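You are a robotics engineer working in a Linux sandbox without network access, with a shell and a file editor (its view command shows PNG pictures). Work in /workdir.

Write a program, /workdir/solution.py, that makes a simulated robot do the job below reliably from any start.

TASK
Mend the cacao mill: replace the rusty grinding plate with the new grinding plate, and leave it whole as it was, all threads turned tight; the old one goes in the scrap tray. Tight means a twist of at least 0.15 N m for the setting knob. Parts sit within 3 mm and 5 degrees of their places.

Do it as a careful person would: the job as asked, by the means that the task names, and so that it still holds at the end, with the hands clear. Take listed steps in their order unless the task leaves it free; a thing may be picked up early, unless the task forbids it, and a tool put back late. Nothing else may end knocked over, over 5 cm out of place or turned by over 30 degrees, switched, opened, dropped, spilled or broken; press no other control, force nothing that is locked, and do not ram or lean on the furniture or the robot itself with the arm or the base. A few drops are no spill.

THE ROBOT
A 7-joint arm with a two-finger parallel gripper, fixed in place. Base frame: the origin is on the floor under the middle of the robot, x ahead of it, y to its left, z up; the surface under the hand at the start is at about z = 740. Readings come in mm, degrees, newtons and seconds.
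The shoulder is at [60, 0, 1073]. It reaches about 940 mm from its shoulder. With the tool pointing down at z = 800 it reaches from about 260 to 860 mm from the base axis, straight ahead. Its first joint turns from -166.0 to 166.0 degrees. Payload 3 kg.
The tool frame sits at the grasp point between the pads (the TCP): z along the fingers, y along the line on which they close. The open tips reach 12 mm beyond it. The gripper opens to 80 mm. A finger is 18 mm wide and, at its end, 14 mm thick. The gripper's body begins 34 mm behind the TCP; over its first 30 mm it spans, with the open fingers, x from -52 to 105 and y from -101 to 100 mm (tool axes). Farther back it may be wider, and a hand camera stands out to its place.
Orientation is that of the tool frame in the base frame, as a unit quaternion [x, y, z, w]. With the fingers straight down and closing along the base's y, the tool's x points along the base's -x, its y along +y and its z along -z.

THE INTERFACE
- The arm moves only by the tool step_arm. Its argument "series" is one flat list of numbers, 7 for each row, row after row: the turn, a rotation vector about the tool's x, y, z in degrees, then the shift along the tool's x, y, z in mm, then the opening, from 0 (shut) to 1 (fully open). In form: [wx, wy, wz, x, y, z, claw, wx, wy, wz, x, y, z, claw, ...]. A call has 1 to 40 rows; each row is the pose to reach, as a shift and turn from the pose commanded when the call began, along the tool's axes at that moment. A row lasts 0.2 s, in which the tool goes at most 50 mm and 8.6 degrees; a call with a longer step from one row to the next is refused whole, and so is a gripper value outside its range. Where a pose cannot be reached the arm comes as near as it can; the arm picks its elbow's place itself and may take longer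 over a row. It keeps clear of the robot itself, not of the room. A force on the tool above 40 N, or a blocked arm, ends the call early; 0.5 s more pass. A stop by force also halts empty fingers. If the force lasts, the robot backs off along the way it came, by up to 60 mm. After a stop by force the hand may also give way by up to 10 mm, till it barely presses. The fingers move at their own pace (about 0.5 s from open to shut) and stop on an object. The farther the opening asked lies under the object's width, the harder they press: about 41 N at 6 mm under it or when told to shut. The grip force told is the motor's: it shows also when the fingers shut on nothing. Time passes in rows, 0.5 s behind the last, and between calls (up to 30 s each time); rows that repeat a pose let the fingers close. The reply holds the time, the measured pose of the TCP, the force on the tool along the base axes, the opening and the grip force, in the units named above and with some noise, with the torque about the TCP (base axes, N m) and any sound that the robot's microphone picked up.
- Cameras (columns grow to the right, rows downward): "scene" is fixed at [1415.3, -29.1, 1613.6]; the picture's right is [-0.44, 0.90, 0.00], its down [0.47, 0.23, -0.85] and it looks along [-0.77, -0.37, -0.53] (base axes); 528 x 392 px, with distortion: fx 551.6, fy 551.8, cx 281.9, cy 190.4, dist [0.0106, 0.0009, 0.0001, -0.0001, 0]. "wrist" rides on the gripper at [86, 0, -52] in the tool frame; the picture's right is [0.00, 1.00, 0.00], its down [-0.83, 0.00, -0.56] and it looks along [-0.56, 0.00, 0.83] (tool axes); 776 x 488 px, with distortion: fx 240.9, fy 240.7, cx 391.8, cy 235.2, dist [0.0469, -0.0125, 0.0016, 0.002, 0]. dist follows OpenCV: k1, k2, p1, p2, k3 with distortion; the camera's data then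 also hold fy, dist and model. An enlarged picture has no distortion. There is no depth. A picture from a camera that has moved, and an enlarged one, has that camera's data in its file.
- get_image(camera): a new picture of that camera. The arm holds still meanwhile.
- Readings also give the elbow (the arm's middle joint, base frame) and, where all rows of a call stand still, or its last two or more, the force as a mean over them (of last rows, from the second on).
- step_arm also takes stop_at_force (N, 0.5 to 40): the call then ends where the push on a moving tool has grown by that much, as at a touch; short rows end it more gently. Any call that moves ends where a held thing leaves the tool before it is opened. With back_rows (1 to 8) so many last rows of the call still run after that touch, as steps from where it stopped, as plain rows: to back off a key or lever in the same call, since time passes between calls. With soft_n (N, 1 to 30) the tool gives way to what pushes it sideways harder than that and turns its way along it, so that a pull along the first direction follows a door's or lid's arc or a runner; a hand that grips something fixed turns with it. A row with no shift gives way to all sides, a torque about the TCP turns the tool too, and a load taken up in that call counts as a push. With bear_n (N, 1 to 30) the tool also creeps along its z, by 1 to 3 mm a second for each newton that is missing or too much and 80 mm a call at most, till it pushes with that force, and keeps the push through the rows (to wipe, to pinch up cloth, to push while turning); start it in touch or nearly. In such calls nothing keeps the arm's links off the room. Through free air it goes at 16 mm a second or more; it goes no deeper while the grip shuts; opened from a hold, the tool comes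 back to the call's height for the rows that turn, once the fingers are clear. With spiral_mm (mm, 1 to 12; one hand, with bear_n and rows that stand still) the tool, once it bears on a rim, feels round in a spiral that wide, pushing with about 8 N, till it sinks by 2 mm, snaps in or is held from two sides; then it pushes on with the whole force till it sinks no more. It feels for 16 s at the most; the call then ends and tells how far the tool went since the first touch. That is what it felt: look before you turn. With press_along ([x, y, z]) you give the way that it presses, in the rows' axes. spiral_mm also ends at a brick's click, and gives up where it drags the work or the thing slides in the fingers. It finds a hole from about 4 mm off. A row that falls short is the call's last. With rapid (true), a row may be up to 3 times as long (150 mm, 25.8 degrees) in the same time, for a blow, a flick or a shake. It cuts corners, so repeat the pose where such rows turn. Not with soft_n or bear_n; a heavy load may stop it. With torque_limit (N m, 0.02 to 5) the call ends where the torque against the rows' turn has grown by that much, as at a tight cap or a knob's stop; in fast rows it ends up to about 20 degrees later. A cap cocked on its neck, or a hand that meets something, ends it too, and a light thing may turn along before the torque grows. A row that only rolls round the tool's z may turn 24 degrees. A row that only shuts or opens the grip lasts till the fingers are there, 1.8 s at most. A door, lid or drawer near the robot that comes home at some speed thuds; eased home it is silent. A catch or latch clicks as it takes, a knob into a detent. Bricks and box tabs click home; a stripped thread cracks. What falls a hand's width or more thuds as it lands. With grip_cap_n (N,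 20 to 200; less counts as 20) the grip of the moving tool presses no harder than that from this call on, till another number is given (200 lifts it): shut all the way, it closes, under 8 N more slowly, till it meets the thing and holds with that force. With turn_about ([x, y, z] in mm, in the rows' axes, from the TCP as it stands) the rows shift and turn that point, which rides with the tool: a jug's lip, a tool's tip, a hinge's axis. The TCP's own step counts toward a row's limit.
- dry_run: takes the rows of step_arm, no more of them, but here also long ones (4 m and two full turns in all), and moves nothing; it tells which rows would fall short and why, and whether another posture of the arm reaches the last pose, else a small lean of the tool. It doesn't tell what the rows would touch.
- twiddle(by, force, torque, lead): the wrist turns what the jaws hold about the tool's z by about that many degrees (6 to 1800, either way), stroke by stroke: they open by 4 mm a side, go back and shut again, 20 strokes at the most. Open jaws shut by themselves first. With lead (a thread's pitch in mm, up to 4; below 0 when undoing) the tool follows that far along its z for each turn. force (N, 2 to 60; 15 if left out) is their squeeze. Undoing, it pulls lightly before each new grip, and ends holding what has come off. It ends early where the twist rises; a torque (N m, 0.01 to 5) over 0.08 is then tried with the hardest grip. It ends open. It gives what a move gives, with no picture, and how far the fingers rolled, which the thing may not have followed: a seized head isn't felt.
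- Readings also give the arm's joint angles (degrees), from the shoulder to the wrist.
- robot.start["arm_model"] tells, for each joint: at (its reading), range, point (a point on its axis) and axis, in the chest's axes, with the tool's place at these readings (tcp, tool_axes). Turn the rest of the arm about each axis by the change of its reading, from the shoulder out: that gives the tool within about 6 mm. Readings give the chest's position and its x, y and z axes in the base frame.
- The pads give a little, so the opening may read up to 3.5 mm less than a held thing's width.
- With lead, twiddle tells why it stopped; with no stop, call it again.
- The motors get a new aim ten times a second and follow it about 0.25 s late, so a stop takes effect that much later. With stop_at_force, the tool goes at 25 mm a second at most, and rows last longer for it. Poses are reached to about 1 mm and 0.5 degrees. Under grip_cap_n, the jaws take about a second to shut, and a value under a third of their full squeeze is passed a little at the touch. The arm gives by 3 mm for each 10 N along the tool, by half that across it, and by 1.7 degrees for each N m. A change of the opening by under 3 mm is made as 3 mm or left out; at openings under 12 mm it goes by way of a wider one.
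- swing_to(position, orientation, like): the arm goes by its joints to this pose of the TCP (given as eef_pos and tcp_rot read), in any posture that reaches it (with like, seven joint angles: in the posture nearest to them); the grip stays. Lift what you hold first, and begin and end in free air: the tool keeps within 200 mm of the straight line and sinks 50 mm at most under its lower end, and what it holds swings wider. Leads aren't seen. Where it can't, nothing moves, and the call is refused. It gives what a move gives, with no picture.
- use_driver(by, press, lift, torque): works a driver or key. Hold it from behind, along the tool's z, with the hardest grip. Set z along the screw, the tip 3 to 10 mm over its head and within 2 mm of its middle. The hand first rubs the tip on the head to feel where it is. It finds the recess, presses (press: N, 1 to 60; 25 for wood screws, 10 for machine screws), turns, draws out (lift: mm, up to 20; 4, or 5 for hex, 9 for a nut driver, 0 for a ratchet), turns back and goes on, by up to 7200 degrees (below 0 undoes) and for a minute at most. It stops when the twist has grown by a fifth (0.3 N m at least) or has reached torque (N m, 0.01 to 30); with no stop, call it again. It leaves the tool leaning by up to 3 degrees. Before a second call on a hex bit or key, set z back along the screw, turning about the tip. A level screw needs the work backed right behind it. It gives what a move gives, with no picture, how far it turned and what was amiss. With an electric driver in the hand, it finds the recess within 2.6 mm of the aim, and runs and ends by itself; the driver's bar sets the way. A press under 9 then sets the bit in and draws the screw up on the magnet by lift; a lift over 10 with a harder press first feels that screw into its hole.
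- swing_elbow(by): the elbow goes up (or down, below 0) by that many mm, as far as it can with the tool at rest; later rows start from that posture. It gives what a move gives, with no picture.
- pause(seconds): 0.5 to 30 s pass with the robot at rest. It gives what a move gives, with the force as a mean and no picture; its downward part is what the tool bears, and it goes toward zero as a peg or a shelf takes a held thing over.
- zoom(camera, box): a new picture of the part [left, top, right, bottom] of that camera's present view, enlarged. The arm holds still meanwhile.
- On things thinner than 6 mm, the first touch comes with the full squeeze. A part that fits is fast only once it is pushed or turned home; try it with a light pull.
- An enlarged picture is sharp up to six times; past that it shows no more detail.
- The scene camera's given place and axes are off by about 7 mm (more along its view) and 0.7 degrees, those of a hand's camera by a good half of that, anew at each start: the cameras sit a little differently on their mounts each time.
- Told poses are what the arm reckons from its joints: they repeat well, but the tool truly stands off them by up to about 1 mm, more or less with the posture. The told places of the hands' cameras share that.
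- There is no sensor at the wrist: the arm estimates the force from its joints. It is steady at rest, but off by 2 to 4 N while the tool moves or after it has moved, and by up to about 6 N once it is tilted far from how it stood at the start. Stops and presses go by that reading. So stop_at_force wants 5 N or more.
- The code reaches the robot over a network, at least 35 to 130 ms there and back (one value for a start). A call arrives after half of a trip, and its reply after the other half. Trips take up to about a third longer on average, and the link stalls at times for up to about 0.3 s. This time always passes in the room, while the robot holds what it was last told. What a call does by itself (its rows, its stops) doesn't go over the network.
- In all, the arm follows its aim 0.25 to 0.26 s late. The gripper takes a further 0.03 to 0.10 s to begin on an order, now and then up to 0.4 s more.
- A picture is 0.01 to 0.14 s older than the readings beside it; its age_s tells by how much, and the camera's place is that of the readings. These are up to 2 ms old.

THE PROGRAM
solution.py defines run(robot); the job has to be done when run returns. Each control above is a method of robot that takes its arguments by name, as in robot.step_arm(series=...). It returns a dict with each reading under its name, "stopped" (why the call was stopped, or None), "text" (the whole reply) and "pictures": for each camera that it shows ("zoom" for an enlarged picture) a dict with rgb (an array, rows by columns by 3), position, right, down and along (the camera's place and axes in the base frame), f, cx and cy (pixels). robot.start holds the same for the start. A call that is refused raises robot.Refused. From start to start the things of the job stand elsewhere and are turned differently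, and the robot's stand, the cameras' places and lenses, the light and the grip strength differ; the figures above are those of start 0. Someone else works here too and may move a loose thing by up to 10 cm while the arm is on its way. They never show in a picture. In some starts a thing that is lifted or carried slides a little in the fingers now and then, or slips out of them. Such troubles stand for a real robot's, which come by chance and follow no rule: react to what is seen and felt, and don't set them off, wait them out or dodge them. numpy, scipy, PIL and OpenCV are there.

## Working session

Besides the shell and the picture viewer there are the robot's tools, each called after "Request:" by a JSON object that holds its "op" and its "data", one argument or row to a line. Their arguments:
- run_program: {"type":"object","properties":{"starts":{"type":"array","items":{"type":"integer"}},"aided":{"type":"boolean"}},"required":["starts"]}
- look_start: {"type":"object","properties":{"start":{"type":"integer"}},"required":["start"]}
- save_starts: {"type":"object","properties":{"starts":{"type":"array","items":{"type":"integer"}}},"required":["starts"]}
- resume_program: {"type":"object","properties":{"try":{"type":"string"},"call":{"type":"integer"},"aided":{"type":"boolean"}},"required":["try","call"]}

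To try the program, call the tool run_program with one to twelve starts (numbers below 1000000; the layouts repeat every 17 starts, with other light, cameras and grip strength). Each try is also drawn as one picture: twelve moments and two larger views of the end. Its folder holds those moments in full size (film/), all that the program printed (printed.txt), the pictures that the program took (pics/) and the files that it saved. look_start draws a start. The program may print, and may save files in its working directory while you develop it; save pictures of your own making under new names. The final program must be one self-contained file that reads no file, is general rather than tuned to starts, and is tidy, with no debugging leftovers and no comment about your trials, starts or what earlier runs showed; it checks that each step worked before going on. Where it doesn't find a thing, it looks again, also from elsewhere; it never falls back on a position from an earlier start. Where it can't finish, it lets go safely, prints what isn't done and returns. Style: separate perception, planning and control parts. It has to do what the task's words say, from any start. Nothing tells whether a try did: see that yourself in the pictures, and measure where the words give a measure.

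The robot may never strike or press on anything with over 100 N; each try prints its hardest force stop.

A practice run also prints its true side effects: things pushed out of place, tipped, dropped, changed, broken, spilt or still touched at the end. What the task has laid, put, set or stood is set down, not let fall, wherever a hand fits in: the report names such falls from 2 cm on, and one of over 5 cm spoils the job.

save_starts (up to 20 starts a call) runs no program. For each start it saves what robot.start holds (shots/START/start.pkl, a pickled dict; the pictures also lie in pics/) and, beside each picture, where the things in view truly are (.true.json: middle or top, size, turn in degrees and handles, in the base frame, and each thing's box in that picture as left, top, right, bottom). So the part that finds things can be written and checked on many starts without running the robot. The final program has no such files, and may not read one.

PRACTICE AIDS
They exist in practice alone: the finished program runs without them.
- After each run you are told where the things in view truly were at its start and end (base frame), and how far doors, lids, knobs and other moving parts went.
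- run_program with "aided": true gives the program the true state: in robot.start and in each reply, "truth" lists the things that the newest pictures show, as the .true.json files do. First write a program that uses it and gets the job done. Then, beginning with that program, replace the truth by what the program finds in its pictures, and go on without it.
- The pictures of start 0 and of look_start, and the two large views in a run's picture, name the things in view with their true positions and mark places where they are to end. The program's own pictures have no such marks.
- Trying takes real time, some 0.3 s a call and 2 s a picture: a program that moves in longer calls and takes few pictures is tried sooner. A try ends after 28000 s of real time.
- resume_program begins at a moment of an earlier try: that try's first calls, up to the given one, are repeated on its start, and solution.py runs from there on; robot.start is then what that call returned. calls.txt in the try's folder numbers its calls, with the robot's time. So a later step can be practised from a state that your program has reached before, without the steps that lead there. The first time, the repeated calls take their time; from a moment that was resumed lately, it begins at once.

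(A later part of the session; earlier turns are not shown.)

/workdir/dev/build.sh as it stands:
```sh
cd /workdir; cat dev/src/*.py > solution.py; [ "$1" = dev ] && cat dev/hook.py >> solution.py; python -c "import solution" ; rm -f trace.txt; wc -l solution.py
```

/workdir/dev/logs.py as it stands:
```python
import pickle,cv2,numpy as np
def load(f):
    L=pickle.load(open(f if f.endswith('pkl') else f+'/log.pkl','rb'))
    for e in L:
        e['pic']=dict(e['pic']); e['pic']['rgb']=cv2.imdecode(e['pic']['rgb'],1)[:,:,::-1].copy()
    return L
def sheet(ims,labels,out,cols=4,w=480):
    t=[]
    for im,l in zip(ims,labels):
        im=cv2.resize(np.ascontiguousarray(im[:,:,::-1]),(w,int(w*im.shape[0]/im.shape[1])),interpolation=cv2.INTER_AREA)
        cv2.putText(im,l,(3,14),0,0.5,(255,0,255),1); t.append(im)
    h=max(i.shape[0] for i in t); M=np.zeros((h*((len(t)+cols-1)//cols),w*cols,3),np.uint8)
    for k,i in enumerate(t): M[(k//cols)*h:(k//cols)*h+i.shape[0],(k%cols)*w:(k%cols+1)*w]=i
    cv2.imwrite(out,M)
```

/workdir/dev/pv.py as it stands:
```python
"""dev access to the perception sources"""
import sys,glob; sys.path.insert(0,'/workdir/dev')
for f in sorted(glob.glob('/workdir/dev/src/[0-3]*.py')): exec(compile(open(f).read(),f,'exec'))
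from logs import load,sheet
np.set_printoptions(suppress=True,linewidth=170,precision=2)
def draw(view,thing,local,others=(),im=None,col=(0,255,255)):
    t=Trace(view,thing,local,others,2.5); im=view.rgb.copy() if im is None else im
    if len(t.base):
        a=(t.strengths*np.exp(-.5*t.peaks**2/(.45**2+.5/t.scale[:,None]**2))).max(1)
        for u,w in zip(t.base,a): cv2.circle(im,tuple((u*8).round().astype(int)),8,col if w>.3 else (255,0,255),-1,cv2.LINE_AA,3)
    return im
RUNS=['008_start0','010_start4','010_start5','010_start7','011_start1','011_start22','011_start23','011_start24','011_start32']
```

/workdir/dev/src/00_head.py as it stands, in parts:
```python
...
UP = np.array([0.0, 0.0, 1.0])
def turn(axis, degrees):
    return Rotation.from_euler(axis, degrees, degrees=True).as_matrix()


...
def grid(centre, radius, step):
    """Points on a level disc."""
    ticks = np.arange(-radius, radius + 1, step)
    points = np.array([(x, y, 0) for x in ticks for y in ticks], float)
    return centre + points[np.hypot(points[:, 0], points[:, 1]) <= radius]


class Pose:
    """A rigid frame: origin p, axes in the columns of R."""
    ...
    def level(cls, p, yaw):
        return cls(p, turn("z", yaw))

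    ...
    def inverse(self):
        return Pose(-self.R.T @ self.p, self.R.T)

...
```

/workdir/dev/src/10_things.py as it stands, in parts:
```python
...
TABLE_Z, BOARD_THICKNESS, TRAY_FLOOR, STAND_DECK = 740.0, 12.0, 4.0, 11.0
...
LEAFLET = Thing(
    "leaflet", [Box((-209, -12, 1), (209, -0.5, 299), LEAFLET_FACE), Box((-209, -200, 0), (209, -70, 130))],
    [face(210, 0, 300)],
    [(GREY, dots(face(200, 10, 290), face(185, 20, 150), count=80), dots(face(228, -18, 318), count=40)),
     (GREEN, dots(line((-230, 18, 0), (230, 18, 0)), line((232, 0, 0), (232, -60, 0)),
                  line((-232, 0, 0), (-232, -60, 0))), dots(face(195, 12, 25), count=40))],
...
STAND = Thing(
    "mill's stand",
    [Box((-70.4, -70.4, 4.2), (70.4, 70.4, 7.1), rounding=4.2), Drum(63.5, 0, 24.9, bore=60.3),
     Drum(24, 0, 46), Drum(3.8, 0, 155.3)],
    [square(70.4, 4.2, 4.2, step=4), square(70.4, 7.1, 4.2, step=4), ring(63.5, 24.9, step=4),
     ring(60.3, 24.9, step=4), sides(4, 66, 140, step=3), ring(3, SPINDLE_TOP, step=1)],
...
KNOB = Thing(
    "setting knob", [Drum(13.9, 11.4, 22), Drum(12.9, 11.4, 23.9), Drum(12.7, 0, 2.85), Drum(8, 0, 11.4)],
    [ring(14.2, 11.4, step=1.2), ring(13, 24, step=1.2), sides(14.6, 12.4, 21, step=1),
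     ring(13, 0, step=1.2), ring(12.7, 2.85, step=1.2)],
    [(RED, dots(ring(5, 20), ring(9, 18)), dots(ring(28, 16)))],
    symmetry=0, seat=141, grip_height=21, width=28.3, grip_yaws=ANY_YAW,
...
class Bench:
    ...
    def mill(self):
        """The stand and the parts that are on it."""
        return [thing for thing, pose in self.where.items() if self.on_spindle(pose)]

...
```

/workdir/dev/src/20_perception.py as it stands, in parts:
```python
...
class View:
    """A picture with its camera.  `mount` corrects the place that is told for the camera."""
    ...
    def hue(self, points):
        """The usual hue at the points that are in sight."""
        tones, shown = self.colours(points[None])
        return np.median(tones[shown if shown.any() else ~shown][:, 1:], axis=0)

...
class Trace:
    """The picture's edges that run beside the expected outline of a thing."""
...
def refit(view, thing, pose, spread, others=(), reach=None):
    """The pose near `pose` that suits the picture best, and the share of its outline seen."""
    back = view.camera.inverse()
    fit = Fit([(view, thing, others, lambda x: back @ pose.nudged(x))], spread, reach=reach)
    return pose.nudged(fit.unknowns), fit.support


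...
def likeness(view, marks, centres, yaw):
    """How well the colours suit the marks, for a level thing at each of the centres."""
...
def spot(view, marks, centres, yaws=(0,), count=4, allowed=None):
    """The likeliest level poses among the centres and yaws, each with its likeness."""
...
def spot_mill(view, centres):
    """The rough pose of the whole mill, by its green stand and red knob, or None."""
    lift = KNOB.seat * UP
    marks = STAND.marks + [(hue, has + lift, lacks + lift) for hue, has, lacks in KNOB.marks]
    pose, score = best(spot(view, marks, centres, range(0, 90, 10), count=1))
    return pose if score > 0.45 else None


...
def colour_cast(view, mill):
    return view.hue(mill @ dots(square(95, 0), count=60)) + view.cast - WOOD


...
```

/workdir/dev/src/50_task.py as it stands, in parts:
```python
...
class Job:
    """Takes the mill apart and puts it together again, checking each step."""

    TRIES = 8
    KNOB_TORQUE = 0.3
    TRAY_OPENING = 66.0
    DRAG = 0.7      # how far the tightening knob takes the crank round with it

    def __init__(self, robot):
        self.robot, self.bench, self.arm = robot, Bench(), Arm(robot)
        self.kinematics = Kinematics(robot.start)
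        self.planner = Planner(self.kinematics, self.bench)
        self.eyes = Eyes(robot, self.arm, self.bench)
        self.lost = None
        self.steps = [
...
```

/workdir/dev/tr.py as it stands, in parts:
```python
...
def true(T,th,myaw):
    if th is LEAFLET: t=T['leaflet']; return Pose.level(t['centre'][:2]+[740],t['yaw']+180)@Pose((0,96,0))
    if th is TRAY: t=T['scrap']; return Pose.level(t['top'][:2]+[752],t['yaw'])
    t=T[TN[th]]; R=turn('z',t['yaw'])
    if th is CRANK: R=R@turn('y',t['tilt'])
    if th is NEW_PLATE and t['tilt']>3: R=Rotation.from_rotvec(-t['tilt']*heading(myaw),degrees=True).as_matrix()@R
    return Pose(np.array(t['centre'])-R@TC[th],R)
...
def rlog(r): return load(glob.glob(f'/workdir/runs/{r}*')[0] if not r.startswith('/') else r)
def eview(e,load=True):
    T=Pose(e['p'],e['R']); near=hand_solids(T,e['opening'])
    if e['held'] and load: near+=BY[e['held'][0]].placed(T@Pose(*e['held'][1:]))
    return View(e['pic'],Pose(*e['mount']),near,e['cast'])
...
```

```bash
cd /workdir; cat dev/tr.py; awk 'length>100' dev/src/*.py | wc -l; awk 'length>110' dev/src/*.py | wc -l; python -m pyflakes --version; python -m pycodestyle --version
```

```text
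"""truth helpers for perception tests"""
from pv import *
import pickle,json,glob
from logs import sheet
TN={KNOB:'setting knob',CRANK:'mill crank',RUNNER:'mill runner',OLD_PLATE:'rusty grinding plate',NEW_PLATE:'grinding plate',TRAY:'scrap tray',STAND:'cacao mill stand',LEAFLET:'leaflet'}
TC={HOPPER:(0,0,36),KNOB:(0,0,12),CRANK:(39.5,0,23),RUNNER:(0,0,37.5),OLD_PLATE:(0,0,8),NEW_PLATE:(0,0,8),TRAY:(0,0,10),STAND:(0,0,78)}
def true(T,th,myaw):
    if th is LEAFLET: t=T['leaflet']; return Pose.level(t['centre'][:2]+[740],t['yaw']+180)@Pose((0,96,0))
    if th is TRAY: t=T['scrap']; return Pose.level(t['top'][:2]+[752],t['yaw'])
    t=T[TN[th]]; R=turn('z',t['yaw'])
    if th is CRANK: R=R@turn('y',t['tilt'])
    if th is NEW_PLATE and t['tilt']>3: R=Rotation.from_rotvec(-t['tilt']*heading(myaw),degrees=True).as_matrix()@R
    return Pose(np.array(t['centre'])-R@TC[th],R)
def shot(i):
    s=pickle.load(open(f'/workdir/shots/{i}/start.pkl','rb')); T={}
    for f in glob.glob(f'/workdir/shots/{i}/pics/*.true.json'):
        for t in json.load(open(f))['things']: T[t['name']]=t
    return s,T
def fingers(e):
    T=Pose(e['p'],e['R']); o=e['opening']/2; out=[]
    for s in (1,-1):
        F=T@Pose(R=np.diag([1,s,1]))
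        out+=[Box((-10,o-1,-12),(11,o+16,13),F),Box((-12,o+5,-22),(12,o+28,0),F),Box((-12,o+14,-40),(14,o+45,-15),F)]
    return out+[Box((-30,-101,-100),(22,101,-33),T)]
CAL=pickle.load(open('/workdir/dev/cal2.pkl','rb'))[0]
BY={t.name:t for t in (*TN,HOPPER)}
def rlog(r): return load(glob.glob(f'/workdir/runs/{r}*')[0] if not r.startswith('/') else r)
def eview(e,load=True):
    T=Pose(e['p'],e['R']); near=hand_solids(T,e['opening'])
    if e['held'] and load: near+=BY[e['held'][0]].placed(T@Pose(*e['held'][1:]))
    return View(e['pic'],Pose(*e['mount']),near,e['cast'])
def ebench(e):
    b=Bench(); b.where={BY[n]:Pose(*P) for n,P in e['where'].items()}; b.board=e['board']; b.level=e['level']; return b
56
2
python3.13: No module named pyflakes
python3.13: No module named pycodestyle
```

```bash
cd /workdir; sed -i 's/DRAG = 0.7 /DRAG = 1.0 /' dev/src/50_task.py; sh dev/build.sh dev; df -h /workdir | tail -1; du -sh runs
```

```text
1812 solution.py
/dev/vda        252G  3.9G   78G   5% /
2.5G	runs
```

Request:
{"op": "run_program", "data": {
  "starts": [204,205,206,207,208,209,210,211,212,213,214,218],
  "aided": true
}}

```text
start 204: the program ran to its end; ended at 844 s after 384 calls; force stops 0; side effects: none; picture: runs/022_start204/film.png
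truly, at the start (base frame, mm): grinding plate middle [469.0, -557.0, 760.0], turned -30.0 degrees; mill runner middle [605.0, -467.0, 851.0], turned -180.0 degrees; copper hopper middle [605.0, -467.0, 850.0], turned -180.0 degrees; mill crank middle [565.0, -467.0, 898.0], turned -180.0 degrees; setting knob middle [605.0, -467.0, 905.0], turned -180.0 degrees; rusty grinding plate middle [605.0, -467.0, 806.0], turned -180.0 degrees; scrap top [325.0, -427.0, 756.0], turned -180.0 degrees; folded teal t-shirt middle [32.0, -413.0, 771.0], turned -179.0 degrees; folded white t-shirt middle [35.0, -411.0, 750.0], turned 179.0 degrees
truly, at the end (base frame, mm): grinding plate middle [606.0, -467.0, 806.0], turned 0.0 degrees; mill runner middle [605.0, -466.0, 851.0], turned -178.0 degrees; copper hopper middle [605.0, -466.0, 850.0], turned -178.0 degrees; mill crank middle [566.0, -466.0, 899.0], turned 180.0 degrees; setting knob middle [605.0, -467.0, 904.0], turned 177.0 degrees; rusty grinding plate middle [342.0, -428.0, 764.0], turned 130.0 degrees; scrap top [325.0, -427.0, 756.0], turned -180.0 degrees; cacao mill stand middle [605.0, -467.0, 830.0], turned 180.0 degrees; cacao mill work board middle [605.0, -427.0, 746.0], turned -180.0 degrees
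Done: find the mill, the tray and the new plate
Done: unscrew the setting knob
Done: take off the crank
Done: take off the runner and hopper
Done: put the rusty plate in the scrap tray
Done: fit the new plate
Done: fit the runner and hopper
Done: fit the crank
Done: screw the setting knob tight
Done: see that the rusty plate is still in the tray

start 205: the program ran to its end; ended at 884 s after 436 calls; force stops 0; side effects: none; picture: runs/022_start205/film.png
truly, at the start (base frame, mm): grinding plate middle [638.0, 185.0, 755.0], turned -44.0 degrees; mill runner middle [783.0, 95.0, 851.0], turned 90.0 degrees; copper hopper middle [783.0, 95.0, 850.0], turned 90.0 degrees; mill crank middle [783.0, 135.0, 898.0], turned 90.0 degrees; setting knob middle [783.0, 95.0, 905.0], turned 90.0 degrees; rusty grinding plate middle [783.0, 95.0, 806.0], turned 90.0 degrees; scrap top [823.0, 375.0, 756.0], turned 90.0 degrees
truly, at the end (base frame, mm): grinding plate middle [783.0, 95.0, 806.0], turned -90.0 degrees; mill runner middle [782.0, 96.0, 851.0], turned 91.0 degrees; copper hopper middle [783.0, 95.0, 850.0], turned 94.0 degrees; mill crank middle [783.0, 135.0, 899.0], turned 89.0 degrees; setting knob middle [783.0, 95.0, 904.0], turned 69.0 degrees; rusty grinding plate middle [808.0, 375.0, 764.0], turned -150.0 degrees; scrap top [823.0, 375.0, 756.0], turned 90.0 degrees; cacao mill stand middle [783.0, 95.0, 830.0], turned 90.0 degrees; cacao mill work board middle [823.0, 95.0, 746.0], turned 90.0 degrees; leaflet middle [469.0, 210.0, 873.0], turned 91.0 degrees
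Done: find the mill, the tray and the new plate
Done: unscrew the setting knob
Done: take off the crank
Done: take off the runner and hopper
Done: put the rusty plate in the scrap tray
Done: fit the new plate
Setback: the runner slipped out of the fingers
Done: fit the runner and hopper
Done: fit the crank
Done: screw the setting knob tight
Done: see that the rusty plate is still in the tray

start 206: the program ran to its end; ended at 812 s after 364 calls; force stops 0; side effects: none; picture: runs/022_start206/film.png
truly, at the start (base frame, mm): grinding plate middle [706.0, 236.0, 760.0], turned -25.0 degrees; mill runner middle [645.0, 369.0, 851.0], turned -45.0 degrees; copper hopper middle [645.0, 369.0, 850.0], turned -45.0 degrees; mill crank middle [673.0, 341.0, 898.0], turned -45.0 degrees; setting knob middle [645.0, 369.0, 905.0], turned -45.0 degrees; rusty grinding plate middle [645.0, 369.0, 806.0], turned -45.0 degrees; scrap top [815.0, 143.0, 756.0], turned -45.0 degrees
truly, at the end (base frame, mm): grinding plate middle [644.0, 369.0, 806.0], turned 45.0 degrees; mill runner middle [644.0, 369.0, 851.0], turned -43.0 degrees; copper hopper middle [644.0, 369.0, 850.0], turned -43.0 degrees; mill crank middle [672.0, 342.0, 899.0], turned -45.0 degrees; setting knob middle [645.0, 369.0, 904.0], turned 75.0 degrees; rusty grinding plate middle [803.0, 131.0, 764.0], turned -110.0 degrees; scrap top [815.0, 143.0, 756.0], turned -45.0 degrees; cacao mill stand middle [645.0, 369.0, 830.0], turned -45.0 degrees; cacao mill work board middle [617.0, 341.0, 746.0], turned -45.0 degrees; leaflet middle [861.0, 552.0, 873.0], turned -38.0 degrees
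Done: find the mill, the tray and the new plate
Done: unscrew the setting knob
Done: take off the crank
Done: take off the runner and hopper
Done: put the rusty plate in the scrap tray
Done: fit the new plate
Done: fit the runner and hopper
Done: fit the crank
Done: screw the setting knob tight
Done: see that the rusty plate is still in the tray

start 207: the program ran to its end; ended at 803 s after 361 calls; force stops 0; side effects: none; picture: runs/022_start207/film.png
truly, at the start (base frame, mm): grinding plate middle [693.0, 25.0, 760.0], turned 136.0 degrees; mill runner middle [793.0, 133.0, 851.0], turned -135.0 degrees; copper hopper middle [793.0, 133.0, 850.0], turned -135.0 degrees; mill crank middle [765.0, 105.0, 898.0], turned -135.0 degrees; setting knob middle [793.0, 133.0, 905.0], turned -135.0 degrees; rusty grinding plate middle [793.0, 133.0, 806.0], turned -135.0 degrees; scrap top [567.0, -37.0, 756.0], turned -135.0 degrees; folded teal t-shirt middle [350.0, -234.0, 771.0], turned -134.0 degrees
truly, at the end (base frame, mm): grinding plate middle [793.0, 132.0, 806.0], turned 135.0 degrees; mill runner middle [793.0, 133.0, 851.0], turned -134.0 degrees; copper hopper middle [792.0, 133.0, 850.0], turned -134.0 degrees; mill crank middle [765.0, 106.0, 899.0], turned -136.0 degrees; setting knob middle [793.0, 133.0, 904.0], turned -133.0 degrees; rusty grinding plate middle [579.0, -26.0, 764.0], turned -170.0 degrees; scrap top [567.0, -37.0, 756.0], turned -135.0 degrees; cacao mill stand middle [793.0, 133.0, 830.0], turned -135.0 degrees; cacao mill work board middle [765.0, 161.0, 746.0], turned -135.0 degrees; leaflet middle [899.0, -109.0, 873.0], turned -136.0 degrees; scrap tray middle [567.0, -37.0, 762.0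], turned -135.0 degrees
Done: find the mill, the tray and the new plate
Done: unscrew the setting knob
Done: take off the crank
Done: take off the runner and hopper
Done: put the rusty plate in the scrap tray
Done: fit the new plate
Done: fit the runner and hopper
Done: fit the crank
Done: screw the setting knob tight
Done: see that the rusty plate is still in the tray

start 208: the program ran to its end; ended at 835 s after 381 calls; force stops 0; side effects: none; picture: runs/022_start208/film.png
truly, at the start (base frame, mm): grinding plate middle [668.0, 47.0, 760.0], turned 168.0 degrees; mill runner middle [793.0, 133.0, 851.0], turned -135.0 degrees; copper hopper middle [793.0, 133.0, 850.0], turned -135.0 degrees; mill crank middle [765.0, 105.0, 898.0], turned -135.0 degrees; setting knob middle [793.0, 133.0, 905.0], turned -135.0 degrees; rusty grinding plate middle [793.0, 133.0, 806.0], turned -135.0 degrees; scrap top [726.0, -101.0, 756.0], turned 172.0 degrees
truly, at the end (base frame, mm): grinding plate middle [794.0, 133.0, 806.0], turned 135.0 degrees; mill runner middle [793.0, 133.0, 851.0], turned -134.0 degrees; copper hopper middle [793.0, 133.0, 850.0], turned -134.0 degrees; mill crank middle [765.0, 106.0, 899.0], turned -136.0 degrees; setting knob middle [793.0, 133.0, 904.0], turned -105.0 degrees; rusty grinding plate middle [729.0, -84.0, 764.0], turned -150.0 degrees; scrap top [726.0, -101.0, 756.0], turned 172.0 degrees; cacao mill stand middle [793.0, 133.0, 830.0], turned -135.0 degrees; cacao mill work board middle [765.0, 161.0, 746.0], turned -135.0 degrees; scrap tray middle [726.0, -101.0, 762.0], turned 172.0 degrees
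Done: find the mill, the tray and the new plate
Done: unscrew the setting knob
Done: take off the crank
Done: take off the runner and hopper
Done: put the rusty plate in the scrap tray
Done: fit the new plate
Done: fit the runner and hopper
Done: fit the crank
Done: screw the setting knob tight
Done: see that the rusty plate is still in the tray

start 209: the program ran to its end; ended at 860 s after 415 calls; force stops 0; side effects: none; picture: runs/022_start209/film.png
truly, at the start (base frame, mm): grinding plate middle [650.0, 492.0, 758.0], turned 13.0 degrees; mill runner middle [517.0, 655.0, 851.0], turned -90.0 degrees; copper hopper middle [517.0, 655.0, 850.0], turned -90.0 degrees; mill crank middle [517.0, 615.0, 898.0], turned -90.0 degrees; setting knob middle [517.0, 655.0, 905.0], turned -90.0 degrees; rusty grinding plate middle [517.0, 655.0, 806.0], turned -90.0 degrees; scrap top [477.0, 375.0, 756.0], turned -90.0 degrees
truly, at the end (base frame, mm): grinding plate middle [517.0, 654.0, 806.0], turned 90.0 degrees; mill runner middle [517.0, 654.0, 851.0], turned -88.0 degrees; copper hopper middle [517.0, 654.0, 850.0], turned -88.0 degrees; mill crank middle [517.0, 615.0, 899.0], turned -91.0 degrees; setting knob middle [517.0, 655.0, 904.0], turned -13.0 degrees; rusty grinding plate middle [477.0, 390.0, 764.0], turned -170.0 degrees; scrap top [477.0, 375.0, 756.0], turned -90.0 degrees; cacao mill stand middle [517.0, 655.0, 830.0], turned -90.0 degrees; cacao mill work board middle [477.0, 655.0, 746.0], turned -90.0 degrees; scrap tray middle [477.0, 375.0, 762.0], turned -90.0 degrees
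Done: find the mill, the tray and the new plate
Done: unscrew the setting knob
Done: take off the crank
Done: take off the runner and hopper
Done: put the rusty plate in the scrap tray
Done: fit the new plate
Done: fit the runner and hopper
Done: fit the crank
Done: screw the setting knob tight
Done: see that the rusty plate is still in the tray

start 210: the program ran to its end; ended at 814 s after 369 calls; force stops 0; side effects: none; picture: runs/022_start210/film.png
truly, at the start (base frame, mm): grinding plate middle [462.0, 527.0, 760.0], turned -168.0 degrees; mill runner middle [699.0, 409.0, 851.0], turned 135.0 degrees; copper hopper middle [699.0, 409.0, 850.0], turned 135.0 degrees; mill crank middle [670.0, 437.0, 898.0], turned 135.0 degrees; setting knob middle [699.0, 409.0, 905.0], turned 135.0 degrees; rusty grinding plate middle [699.0, 409.0, 806.0], turned 135.0 degrees; scrap top [529.0, 635.0, 756.0], turned 135.0 degrees; leaflet middle [479.0, 147.0, 873.0], turned 143.0 degrees
truly, at the end (base frame, mm): grinding plate middle [698.0, 408.0, 806.0], turned -45.0 degrees; mill runner middle [698.0, 408.0, 851.0], turned 136.0 degrees; copper hopper middle [698.0, 407.0, 850.0], turned 136.0 degrees; mill crank middle [671.0, 436.0, 899.0], turned 134.0 degrees; setting knob middle [698.0, 409.0, 904.0], turned -44.0 degrees; rusty grinding plate middle [517.0, 645.0, 764.0], turned 160.0 degrees; scrap top [529.0, 635.0, 756.0], turned 135.0 degrees; cacao mill stand middle [698.0, 409.0, 830.0], turned 135.0 degrees; cacao mill work board middle [727.0, 437.0, 746.0], turned 135.0 degrees; leaflet middle [479.0, 147.0, 873.0], turned 143.0 degrees; scrap tray middle [529.0, 635.0, 762.0], turned 135.0 degrees
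Done: find the mill, the tray and the new plate
Done: unscrew the setting knob
Done: take off the crank
Done: take off the runner and hopper
Done: put the rusty plate in the scrap tray
Done: fit the new plate
Done: fit the runner and hopper
Done: fit the crank
Done: screw the setting knob tight
Done: see that the rusty plate is still in the tray

start 211: the program ran to its end; ended at 867 s after 412 calls; force stops 0; side effects: none; picture: runs/022_start211/film.png
truly, at the start (base frame, mm): grinding plate middle [737.0, 449.0, 760.0], turned -161.0 degrees; mill runner middle [503.0, 581.0, 851.0], turned -45.0 degrees; copper hopper middle [503.0, 581.0, 850.0], turned -45.0 degrees; mill crank middle [532.0, 553.0, 898.0], turned -45.0 degrees; setting knob middle [503.0, 581.0, 905.0], turned -45.0 degrees; rusty grinding plate middle [503.0, 581.0, 806.0], turned -45.0 degrees; scrap top [673.0, 355.0, 756.0], turned -45.0 degrees
truly, at the end (base frame, mm): grinding plate middle [504.0, 581.0, 806.0], turned 135.0 degrees; mill runner middle [503.0, 580.0, 851.0], turned -44.0 degrees; copper hopper middle [503.0, 580.0, 850.0], turned -44.0 degrees; mill crank middle [530.0, 552.0, 899.0], turned -46.0 degrees; setting knob middle [503.0, 581.0, 904.0], turned -59.0 degrees; rusty grinding plate middle [685.0, 343.0, 764.0], turned -60.0 degrees; scrap top [673.0, 355.0, 756.0], turned -45.0 degrees; cacao mill stand middle [503.0, 581.0, 830.0], turned -45.0 degrees; cacao mill work board middle [475.0, 553.0, 746.0], turned -45.0 degrees; scrap tray middle [673.0, 355.0, 762.0], turned -45.0 degrees
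Done: find the mill, the tray and the new plate
Done: unscrew the setting knob
Done: take off the crank
Done: take off the runner and hopper
Done: put the rusty plate in the scrap tray
Done: fit the new plate
Done: fit the runner and hopper
Done: fit the crank
Done: screw the setting knob tight
Done: see that the rusty plate is still in the tray

start 212: the program ran to its end; ended at 754 s after 356 calls; force stops 0; side effects: none; picture: runs/022_start212/film.png
truly, at the start (base frame, mm): grinding plate middle [370.0, 575.0, 760.0], turned 169.0 degrees; mill runner middle [150.0, 652.0, 851.0], turned -45.0 degrees; copper hopper middle [150.0, 652.0, 850.0], turned -45.0 degrees; mill crank middle [178.0, 624.0, 898.0], turned -45.0 degrees; setting knob middle [150.0, 652.0, 905.0], turned -45.0 degrees; rusty grinding plate middle [150.0, 652.0, 806.0], turned -45.0 degrees; scrap top [320.0, 426.0, 756.0], turned -45.0 degrees
truly, at the end (base frame, mm): grinding plate middle [151.0, 652.0, 806.0], turned -135.0 degrees; mill runner middle [150.0, 652.0, 851.0], turned -44.0 degrees; copper hopper middle [150.0, 652.0, 850.0], turned -43.0 degrees; mill crank middle [177.0, 624.0, 899.0], turned -46.0 degrees; setting knob middle [150.0, 652.0, 904.0], turned 123.0 degrees; rusty grinding plate middle [309.0, 436.0, 764.0], turned -50.0 degrees; scrap top [320.0, 426.0, 756.0], turned -45.0 degrees; cacao mill stand middle [150.0, 652.0, 830.0], turned -45.0 degrees; cacao mill work board middle [122.0, 624.0, 746.0], turned -45.0 degrees; scrap tray middle [320.0, 426.0, 762.0], turned -45.0 degrees
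Done: find the mill, the tray and the new plate
Done: unscrew the setting knob
Done: take off the crank
Done: take off the runner and hopper
Done: put the rusty plate in the scrap tray
Done: fit the new plate
Done: fit the runner and hopper
Done: fit the crank
Done: screw the setting knob tight
Done: see that the rusty plate is still in the tray

start 213: the program ran to its end; ended at 75 s after 42 calls; force stops 0; side effects: none; picture: runs/022_start213/film.png
truly, at the start (base frame, mm): grinding plate middle [687.0, -93.0, 760.0], turned 46.0 degrees; mill runner middle [793.0, 133.0, 851.0], turned -135.0 degrees; copper hopper middle [793.0, 133.0, 850.0], turned -135.0 degrees; mill crank middle [765.0, 105.0, 898.0], turned -135.0 degrees; setting knob middle [793.0, 133.0, 905.0], turned -135.0 degrees; rusty grinding plate middle [793.0, 133.0, 806.0], turned -135.0 degrees; scrap top [567.0, -37.0, 756.0], turned -135.0 degrees; scrap tray middle [567.0, -37.0, 762.0], turned -135.0 degrees
truly, at the end (base frame, mm): grinding plate middle [687.0, -93.0, 760.0], turned 46.0 degrees; mill runner middle [793.0, 133.0, 851.0], turned -135.0 degrees; copper hopper middle [793.0, 133.0, 850.0], turned -135.0 degrees; mill crank middle [765.0, 105.0, 898.0], turned -135.0 degrees; setting knob middle [793.0, 133.0, 905.0], turned -135.0 degrees; rusty grinding plate middle [793.0, 133.0, 806.0], turned -135.0 degrees; scrap top [567.0, -37.0, 756.0], turned -135.0 degrees; cacao mill stand middle [793.0, 133.0, 830.0], turned -135.0 degrees; cacao mill work board middle [765.0, 161.0, 746.0], turned -135.0 degrees; leaflet middle [998.0, -9.0, 873.0], turned -137.0 degrees; scrap tray middle [567.0, -37.0, 762.0], turned -135.0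 degrees
Setback: the mill is not where it seemed to be
Setback: the mill is not where it seemed to be
Setback: the mill is not where it seemed to be
Setback: the mill is not where it seemed to be
Setback: the mill is not where it seemed to be
Setback: the mill is not where it seemed to be
Setback: the mill is not where it seemed to be
Setback: the mill is not where it seemed to be
Stopped: too many setbacks
Not done: find the mill, the tray and the new plate; unscrew the setting knob; take off the crank; take off the runner and hopper; put the rusty plate in the scrap tray; fit the new plate; fit the runner and hopper; fit the crank; screw the setting knob tight; see that the rusty plate is still in the tray

start 214: the program ran to its end; ended at 822 s after 383 calls; force stops 0; side effects: none; picture: runs/022_start214/film.png
truly, at the start (base frame, mm): grinding plate middle [650.0, 174.0, 760.0], turned 161.0 degrees; mill runner middle [717.0, 305.0, 851.0], turned -90.0 degrees; copper hopper middle [717.0, 305.0, 850.0], turned -90.0 degrees; mill crank middle [717.0, 265.0, 898.0], turned -90.0 degrees; setting knob middle [717.0, 305.0, 905.0], turned -90.0 degrees; rusty grinding plate middle [717.0, 305.0, 806.0], turned -90.0 degrees; scrap top [764.0, 140.0, 756.0], turned 86.0 degrees
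truly, at the end (base frame, mm): grinding plate middle [718.0, 305.0, 806.0], turned -180.0 degrees; mill runner middle [717.0, 305.0, 851.0], turned -89.0 degrees; copper hopper middle [717.0, 305.0, 850.0], turned -89.0 degrees; mill crank middle [716.0, 266.0, 899.0], turned -91.0 degrees; setting knob middle [717.0, 305.0, 904.0], turned 92.0 degrees; rusty grinding plate middle [765.0, 125.0, 764.0], turned 70.0 degrees; scrap top [764.0, 140.0, 756.0], turned 86.0 degrees; cacao mill stand middle [717.0, 305.0, 830.0], turned -90.0 degrees; cacao mill work board middle [677.0, 305.0, 746.0], turned -90.0 degrees; scrap tray middle [764.0, 140.0, 762.0], turned 86.0 degrees
Done: find the mill, the tray and the new plate
Done: unscrew the setting knob
Done: take off the crank
Done: take off the runner and hopper
Done: put the rusty plate in the scrap tray
Done: fit the new plate
Done: fit the runner and hopper
Done: fit the crank
Done: screw the setting knob tight
Done: see that the rusty plate is still in the tray

start 218: the program ran to its end; ended at 2212 s after 772 calls; force stops 0; side effects: none; picture: runs/022_start218/film.png
truly, at the start (base frame, mm): grinding plate middle [766.0, -83.0, 757.0], turned 50.0 degrees; mill runner middle [758.0, 98.0, 851.0], turned -135.0 degrees; copper hopper middle [758.0, 98.0, 850.0], turned -135.0 degrees; mill crank middle [730.0, 69.0, 898.0], turned -135.0 degrees; setting knob middle [758.0, 98.0, 905.0], turned -135.0 degrees; rusty grinding plate middle [758.0, 98.0, 806.0], turned -135.0 degrees; scrap top [532.0, -72.0, 756.0], turned -135.0 degrees; scrap tray middle [532.0, -72.0, 762.0], turned -135.0 degrees; cacao mill stand middle [758.0, 98.0, 830.0], turned -135.0 degrees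; cacao mill work board middle [730.0, 126.0, 746.0], turned -135.0 degrees
truly, at the end (base frame, mm): grinding plate middle [759.0, 98.0, 806.0], turned 45.0 degrees; mill runner middle [758.0, 98.0, 851.0], turned -133.0 degrees; copper hopper middle [760.0, 98.0, 850.0], turned -133.0 degrees; mill crank middle [617.0, 116.0, 766.0], turned -133.0 degrees; setting knob middle [759.0, 297.0, 764.0], turned 106.0 degrees; rusty grinding plate middle [543.0, -61.0, 764.0], turned 180.0 degrees; scrap top [532.0, -72.0, 756.0], turned -135.0 degrees; cacao mill stand middle [758.0, 98.0, 830.0], turned -135.0 degrees; cacao mill work board middle [730.0, 126.0, 746.0], turned -135.0 degrees; scrap tray middle [532.0, -72.0, 762.0], turned -135.0 degrees
Done: find the mill, the tray and the new plate
Done: unscrew the setting knob
Done: take off the crank
Done: take off the runner and hopper
Done: put the rusty plate in the scrap tray
Setback: the new plate slipped out of the fingers
Done: fit the new plate
Done: fit the runner and hopper
Setback: the crank slipped out of the fingers
Setback: the crank is not to be found
Setback: the crank is not to be found
Setback: the crank is not to be found
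Setback: the crank is not to be found
Setback: the crank is not to be found
Setback: the crank is not to be found
Setback: the crank is not to be found
Stopped: too many setbacks
Not done: fit the crank; screw the setting knob tight; see that the rusty plate is still in the tray
```

```bash
cd /workdir; head -30 runs/022_start213/trace.txt | cut -c1-200; ls runs/022_start213/pics | head; echo; grep -n -A14 "left the tool" runs/022_start218/trace.txt | cut -c1-190
```

```text
   0.0 mill [776. 152. 752.] 50 crank 0 leaflet (array([1189.3,  325.3,  740. ]), 135) [-1.1  1.9]
   8.8   at [ 742.7  119.5 1108.4] [45. -0.  0.] q [  5.  26.   7.  77.  -3.  77. -34.] gap 286
   8.8 TROUBLE ('the mill is not where it seemed to be',)
   8.8 BACK_OFF 
  11.8 mill [776. 152. 752.] 50 crank 0 leaflet (array([1193.7,  320.8,  740. ]), 135) [-0.9  1.9]
  18.0   at [ 742.7  119.3 1108.4] [45. -0.  0.] q [  5.  26.   7.  77.  -3.  77. -34.] gap 287
  18.0 TROUBLE ('the mill is not where it seemed to be',)
  18.0 BACK_OFF 
  21.0 mill [776. 152. 752.] 50 crank 0 leaflet (array([1177.3,  337.3,  740. ]), 135) [-1.2  2. ]
  27.1   at [ 742.9  118.6 1109.1] [45.  0. -0.] q [  5.  26.   7.  77.  -3.  77. -34.] gap 287
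  27.1 TROUBLE ('the mill is not where it seemed to be',)
  27.1 BACK_OFF 
  30.0 mill [776. 152. 752.] 50 crank 0 leaflet (array([1179.8,  334.7,  740. ]), 135) [-0.8  2.1]
  35.8   at [ 743.   118.7 1108.9] [45. -0. -0.] q [  5.  26.   7.  76.  -3.  78. -33.] gap 287
  35.8 TROUBLE ('the mill is not where it seemed to be',)
  35.8 BACK_OFF 
  38.7 mill [776. 152. 752.] 50 crank 0 leaflet (array([1177.3,  337.4,  740. ]), 135) [-1.1  2.1]
  44.4   at [ 742.9  118.6 1108.9] [45.  0. -0.] q [  5.  26.   7.  77.  -3.  77. -34.] gap 288
  44.4 TROUBLE ('the mill is not where it seemed to be',)
  44.4 BACK_OFF 
  47.3 mill [776. 152. 752.] 50 crank 0 leaflet (array([1179.6,  334.9,  740. ]), 135) [-1.3  1.9]
  52.9   at [ 742.9  118.6 1108.9] [45. -0.  0.] q [  5.  26.   7.  77.  -3.  78. -34.] gap 287
  52.9 TROUBLE ('the mill is not where it seemed to be',)
  52.9 BACK_OFF 
  55.8 mill [776. 152. 752.] 50 crank 0 leaflet (array([1175.9,  338.7,  740. ]), 135) [-1.1  1.9]
  61.2   at [ 742.8  119.4 1109. ] [45. -0.  0.] q [  5.  26.   7.  77.  -3.  78. -33.] gap 287
  61.2 TROUBLE ('the mill is not where it seemed to be',)
  61.2 BACK_OFF 
  64.1 mill [776. 152. 752.] 50 crank 0 leaflet (array([1177.5,  337.1,  740. ]), 135) [-1.1  2. ]
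  69.4   at [ 742.7  118.5 1109. ] [45.  0. -0.] q [  4.  26.   7.  77.  -3.  77. -34.] gap 287
000_scene.json
000_scene.png
000_wrist.json
000_wrist.png
001_scene.json
001_scene.png
004_wrist.json
004_wrist.png
007_scene.json
007_scene.png

86: 441.5    !! stopped in row 7: the held thing left the tool; the commanded pose is now the measured one [] [768.6, -84.7, 807.1] [0.9, 1.1, -0.6] [-1.5, 54.0, -9.2, 74.0, 14.9, 61.6, 23.9
87- 441.5 TROUBLE ('the new plate slipped out of the fingers',)
88- 441.5 BACK_OFF 
89- 444.6 FIND new plate
90- 444.6   measure new plate err [1.3 0.5 1.7] yaw 0.7 tilt 20/20 sup 0.79 #51
91- 444.6 FETCH new plate
92- 447.1   at [768.8 -85.4 810.5] [-41.  -9.   1.] q [-2. 53. -9. 76. 16. 60. 25.] gap 75
93- 447.1   measure new plate err [1.4 0.6 1.7] yaw 0.4 tilt 20/20 sup 0.79 #52
94- 451.6   feel True [ 0.1  0.3 -0.4] [2.  0.8 0.5]
95- 452.5   measure new plate err [1.  0.7 1.4] yaw 0.6 tilt 20/20 sup 0.76 #53
96- 455.3   shut 55.6 [1.7 1.1 0.1]
97- 457.5   held new plate err [0.9 0.5 0.7] yaw 0.5 tilt 20/20 ('slid', array([-0.3,  0. ,  0.4]), 0.1) sup 0.74 #54
98- 457.5 PARK 
99- 459.9   at [699.4 -61.6 813.4] [-41.  10.  -2.] q [ 14.  37. -18. 111.   7.  26.  35.] gap 107
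100- 459.9   held new plate err [0.7 0.1 1.1] yaw 0.6 tilt 0/0 ('slid', array([-0., -0.,  0.]), 0.0) sup 0.76 #56
--
148: 608.3    !! stopped in row 7: the held thing left the tool; the commanded pose is now the measured one ['heard: thud'] [707.4, 112.4, 910.3] [0.1, 1.0, -0.6] [1.0, 29.8, 10.0, 101.5, -6
149- 608.3 TROUBLE ('the crank slipped out of the fingers',)
150- 608.3 BACK_OFF 
151- 611.8 FIND crank
152- 611.8   measure crank NONE true [617.0, 116.0, 766.0] yaw -133.0 tilt 90 sup 0.26 #81
153- 611.8   measure crank NONE true [617.0, 116.0, 766.0] yaw -133.0 tilt 90 sup 0.17 #82
154- 611.8   measure crank NONE true [617.0, 116.0, 766.0] yaw -133.0 tilt 90 sup 0.15 #83
155- 611.8   measure crank NONE true [617.0, 116.0, 766.0] yaw -133.0 tilt 90 sup 0.21 #84
156- 611.8   measure crank NONE true [617.0, 116.0, 766.0] yaw -133.0 tilt 90 sup 0.23 #85
157- 637.3   at [693.9 111.3 970.3] [-180.   15.   -0.] q [ -16.   36.   33.   86.  -15.   78. -161.] gap 152
158- 637.3   measure crank NONE true [617.0, 116.0, 766.0] yaw -133.0 tilt 90 sup 0.35 #87
159- 637.3   measure crank NONE true [617.0, 116.0, 766.0] yaw -133.0 tilt 90 sup 0.26 #88
160- 637.3   measure crank NONE true [617.0, 116.0, 766.0] yaw -133.0 tilt 90 sup 0.28 #89
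161- 637.3   measure crank NONE true [617.0, 116.0, 766.0] yaw -133.0 tilt 90 sup 0.23 #90
162- 637.3   measure crank NONE true [617.0, 116.0, 766.0] yaw -133.0 tilt 90 sup 0.13 #91
```

View /workdir/runs/022_start213/film.png

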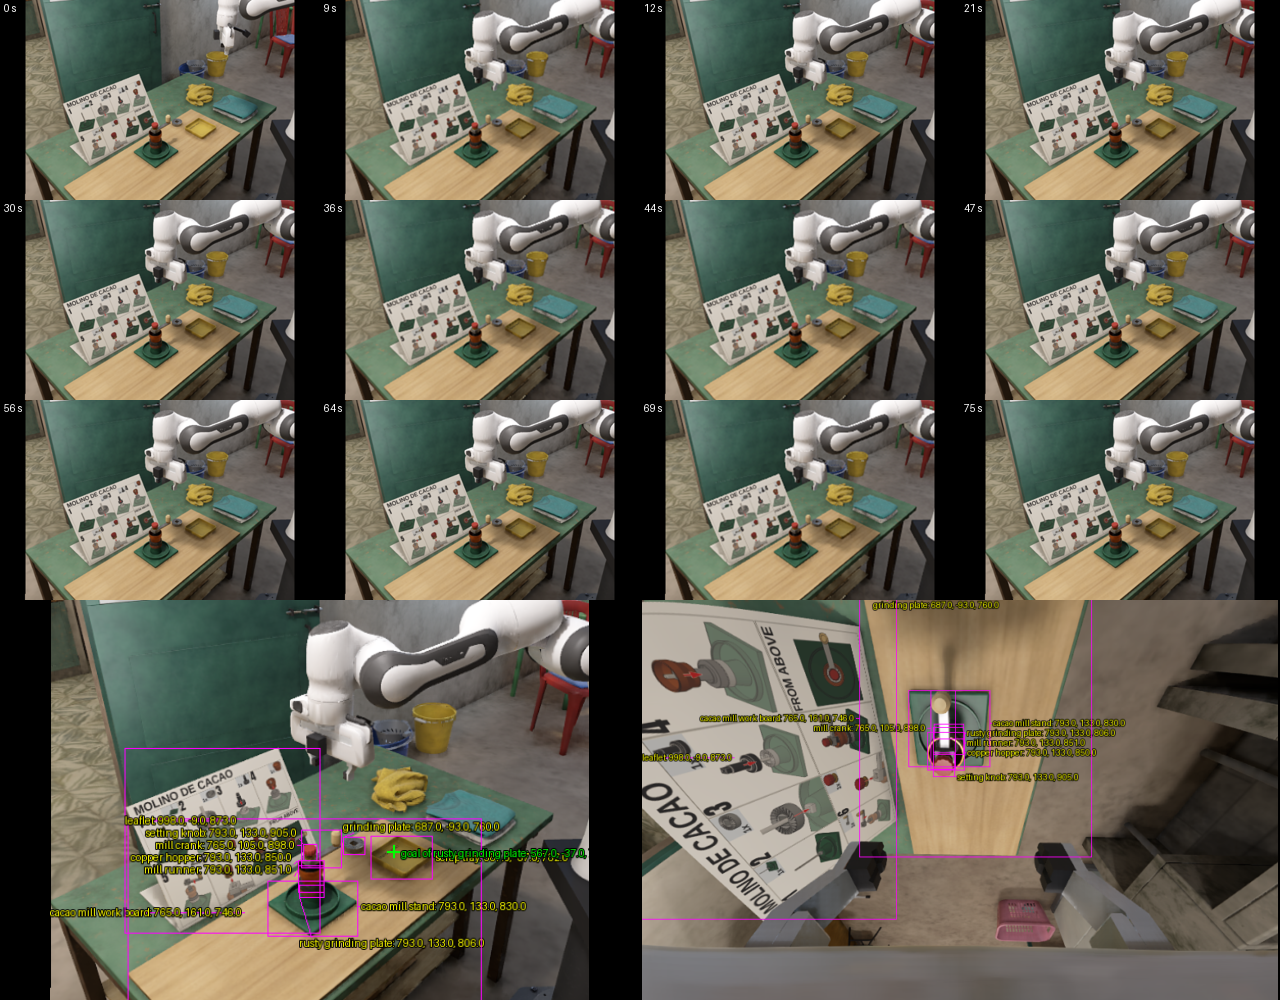

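```bash
cd /workdir/dev; cat pv.py; cat logs.py | head -40; cat > t213.py <<'E'
from tr import *
import json
from PIL import Image
d='/workdir/runs/022_start213/pics/'
def pic(n):
    j=json.load(open(d+n+'.json')); j['rgb']=np.array(Image.open(d+n+'.png').convert('RGB')); return j
print(json.load(open(d+'001_scene.json')))
L=rlog('022_start213'); e=L[0]; v=eview(e)
lift = KNOB.seat * UP
marks = STAND.marks + [(hue, has + lift, lacks + lift) for hue, has, lacks in KNOB.marks]
c=grid(np.array([776,152,752.]),200,6)
for m in (marks,marks[:1],marks[1:]):
    print([(p.p,round(p.yaw),round(s,2)) for p,s in spot(v,m,c,range(0,90,10),count=3)])
M=Pose.level((793,133,752),-135)
print(v.hue(M@STAND.marks[0][1]), v.hue(M@(KNOB.marks[0][1]+lift)), colour_cast(v,M))
sheet([cv2.resize(pic('001_scene')['rgb'],None,fx=1.25,fy=1.25),e['pic']['rgb']],['scene','wrist'],'/tmp/a.png',2,760)
E
python t213.py
```

```text
"""dev access to the perception sources"""
import sys,glob; sys.path.insert(0,'/workdir/dev')
for f in sorted(glob.glob('/workdir/dev/src/[0-3]*.py')): exec(compile(open(f).read(),f,'exec'))
from logs import load,sheet
np.set_printoptions(suppress=True,linewidth=170,precision=2)
def draw(view,thing,local,others=(),im=None,col=(0,255,255)):
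    t=Trace(view,thing,local,others,2.5); im=view.rgb.copy() if im is None else im
    if len(t.base):
        a=(t.strengths*np.exp(-.5*t.peaks**2/(.45**2+.5/t.scale[:,None]**2))).max(1)
        for u,w in zip(t.base,a): cv2.circle(im,tuple((u*8).round().astype(int)),8,col if w>.3 else (255,0,255),-1,cv2.LINE_AA,3)
    return im
RUNS=['008_start0','010_start4','010_start5','010_start7','011_start1','011_start22','011_start23','011_start24','011_start32']
import pickle,cv2,numpy as np
def load(f):
    L=pickle.load(open(f if f.endswith('pkl') else f+'/log.pkl','rb'))
    for e in L:
        e['pic']=dict(e['pic']); e['pic']['rgb']=cv2.imdecode(e['pic']['rgb'],1)[:,:,::-1].copy()
    return L
def sheet(ims,labels,out,cols=4,w=480):
    t=[]
    for im,l in zip(ims,labels):
        im=cv2.resize(np.ascontiguousarray(im[:,:,::-1]),(w,int(w*im.shape[0]/im.shape[1])),interpolation=cv2.INTER_AREA)
        cv2.putText(im,l,(3,14),0,0.5,(255,0,255),1); t.append(im)
    h=max(i.shape[0] for i in t); M=np.zeros((h*((len(t)+cols-1)//cols),w*cols,3),np.uint8)
    for k,i in enumerate(t): M[(k//cols)*h:(k//cols)*h+i.shape[0],(k%cols)*w:(k%cols+1)*w]=i
    cv2.imwrite(out,M)
{'position': [740.6, 1134.7, 1632.7], 'right': [-0.9997, 0.0245, 0.0], 'down': [0.0126, 0.5136, -0.8579], 'along': [-0.021, -0.8577, -0.5137], 'f': 551.6, 'cx': 281.9, 'cy': 190.4, 'fy': 551.8, 'dist': [0.0106, 0.0009, 0.0001, -0.0001, 0], 'model': 'radial', 'age_s': 0.03}
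[(array([786., 126., 752.]), 50, 0.4), (array([900.,  60., 752.]), 60, 0.19), (array([792., -30., 752.]), 40, 0.11)]
[(array([792., 126., 752.]), 40, 0.12), (array([774., 108., 752.]), 50, 0.06), (array([756.,  90., 752.]), 40, 0.04)]
[(array([786., 126., 752.]), 50, 0.29), (array([900.,  60., 752.]), 80, 0.25), (array([924.,  30., 752.]), 0, 0.21)]
[-0.11 -0.12] [ 0.41 -0.04] [-0.01  0.03]
```

View /tmp/a.png

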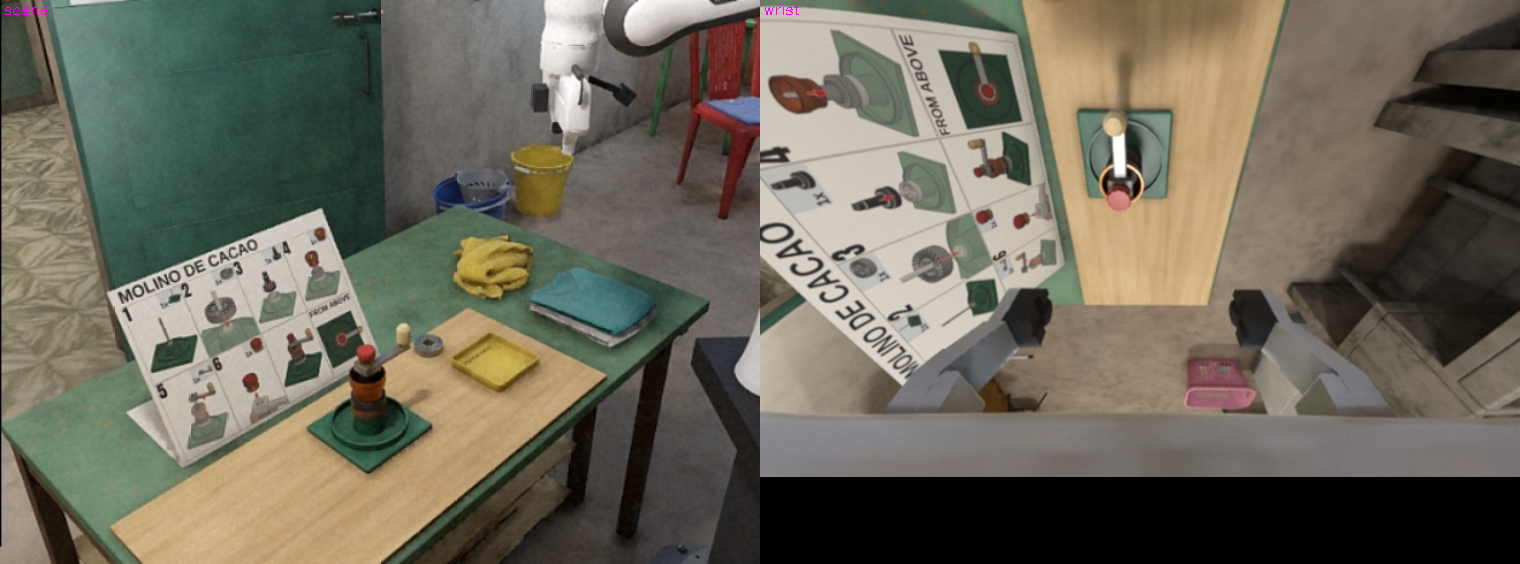

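```bash
cd /workdir/dev; cat > t213.py <<'E'
from tr import *
import json
from PIL import Image
def pic(d,n):
    j=json.load(open(d+n+'.json')); j['rgb']=np.array(Image.open(d+n+'.png').convert('RGB')); return j
d='/workdir/runs/022_start213/pics/'
v=View(pic(d,'001_scene')); mill=spot_mill(v,grid(752*UP,1000,12)); v.cast=colour_cast(v,mill)
def faces_mill(centres, yaw):
    across, ahead, _ = ((mill.p - centres) @ turn("z", yaw)).T
    return (ahead > 100) & (np.abs(across) < 300)
centres = grid(mill.p - BOARD_THICKNESS * UP, 480, 15)
T=true({'leaflet':dict(centre=[998,-9,873],yaw=-137)},LEAFLET,0); print('true',T.p,T.yaw)
im=v.rgb.copy()
for g,s in spot(v, LEAFLET.marks, centres, range(0, 360, 10), allowed=faces_mill,count=8)+[(T,0)]:
    p,sup=refit(v, LEAFLET, g, (30, 30, 1, 2, 0, 10), reach=45)
    n=len(Trace(v,LEAFLET,v.camera.inverse()@p,(),2).base)
    print(g.p,round(g.yaw),round(s,3),'->',p.p,round(p.yaw),round(sup,2),n,[round(likeness(v,[m],p.p[None],p.yaw)[0],3) for m in LEAFLET.marks])
    im=draw(v,LEAFLET,v.camera.inverse()@p,im=im)
sheet([im],['x'],'/tmp/a.png',1,1056)
E
python t213.py; grep -h " mill \[" ../runs/0{16,17,18,21,22}*/trace.txt | wc -l
```

```text
true [932.53  61.21 740.  ] 43.0
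[1226.  302.  740.] 130 0.132 -> [1219.76  294.61  740.  ] 135 0.51 81 [np.float64(0.0), np.float64(0.189)]
[1196.  332.  740.] 130 0.117 -> [1189.27  325.31  740.  ] 135 0.53 69 [np.float64(0.0), np.float64(0.163)]
[ 881. -133.  740.] 70 0.099 -> [ 907.6  -107.43  739.98] 62 0.17 240 [np.float64(-0.006), np.float64(0.019)]
[ 971. -253.  740.] 50 0.085 -> [ 998.95 -248.1   740.1 ] 41 0.18 240 [np.float64(-0.027), np.float64(0.088)]
[1181.  362.  740.] 130 0.08 -> [1171.55  352.69  740.  ] 135 0.53 53 [np.float64(0.0), np.float64(0.144)]
[1151.  377.  740.] 130 0.073 -> [1149.24  375.26  740.  ] 135 0.55 49 [np.float64(0.0), np.float64(0.118)]
[911.  77. 740.] 40 0.065 -> [904.48  92.11 739.78] 46 0.57 240 [np.float64(0.117), np.float64(-0.15)]
[1121.  392.  740.] 140 0.062 -> [1117.42  397.23  739.99] 135 0.56 53 [np.float64(0.0), np.float64(0.077)]
[932.53  61.21 740.  ] 43 0 -> [910.84  79.76 739.44] 45 0.54 240 [np.float64(0.134), np.float64(-0.074)]
92
```

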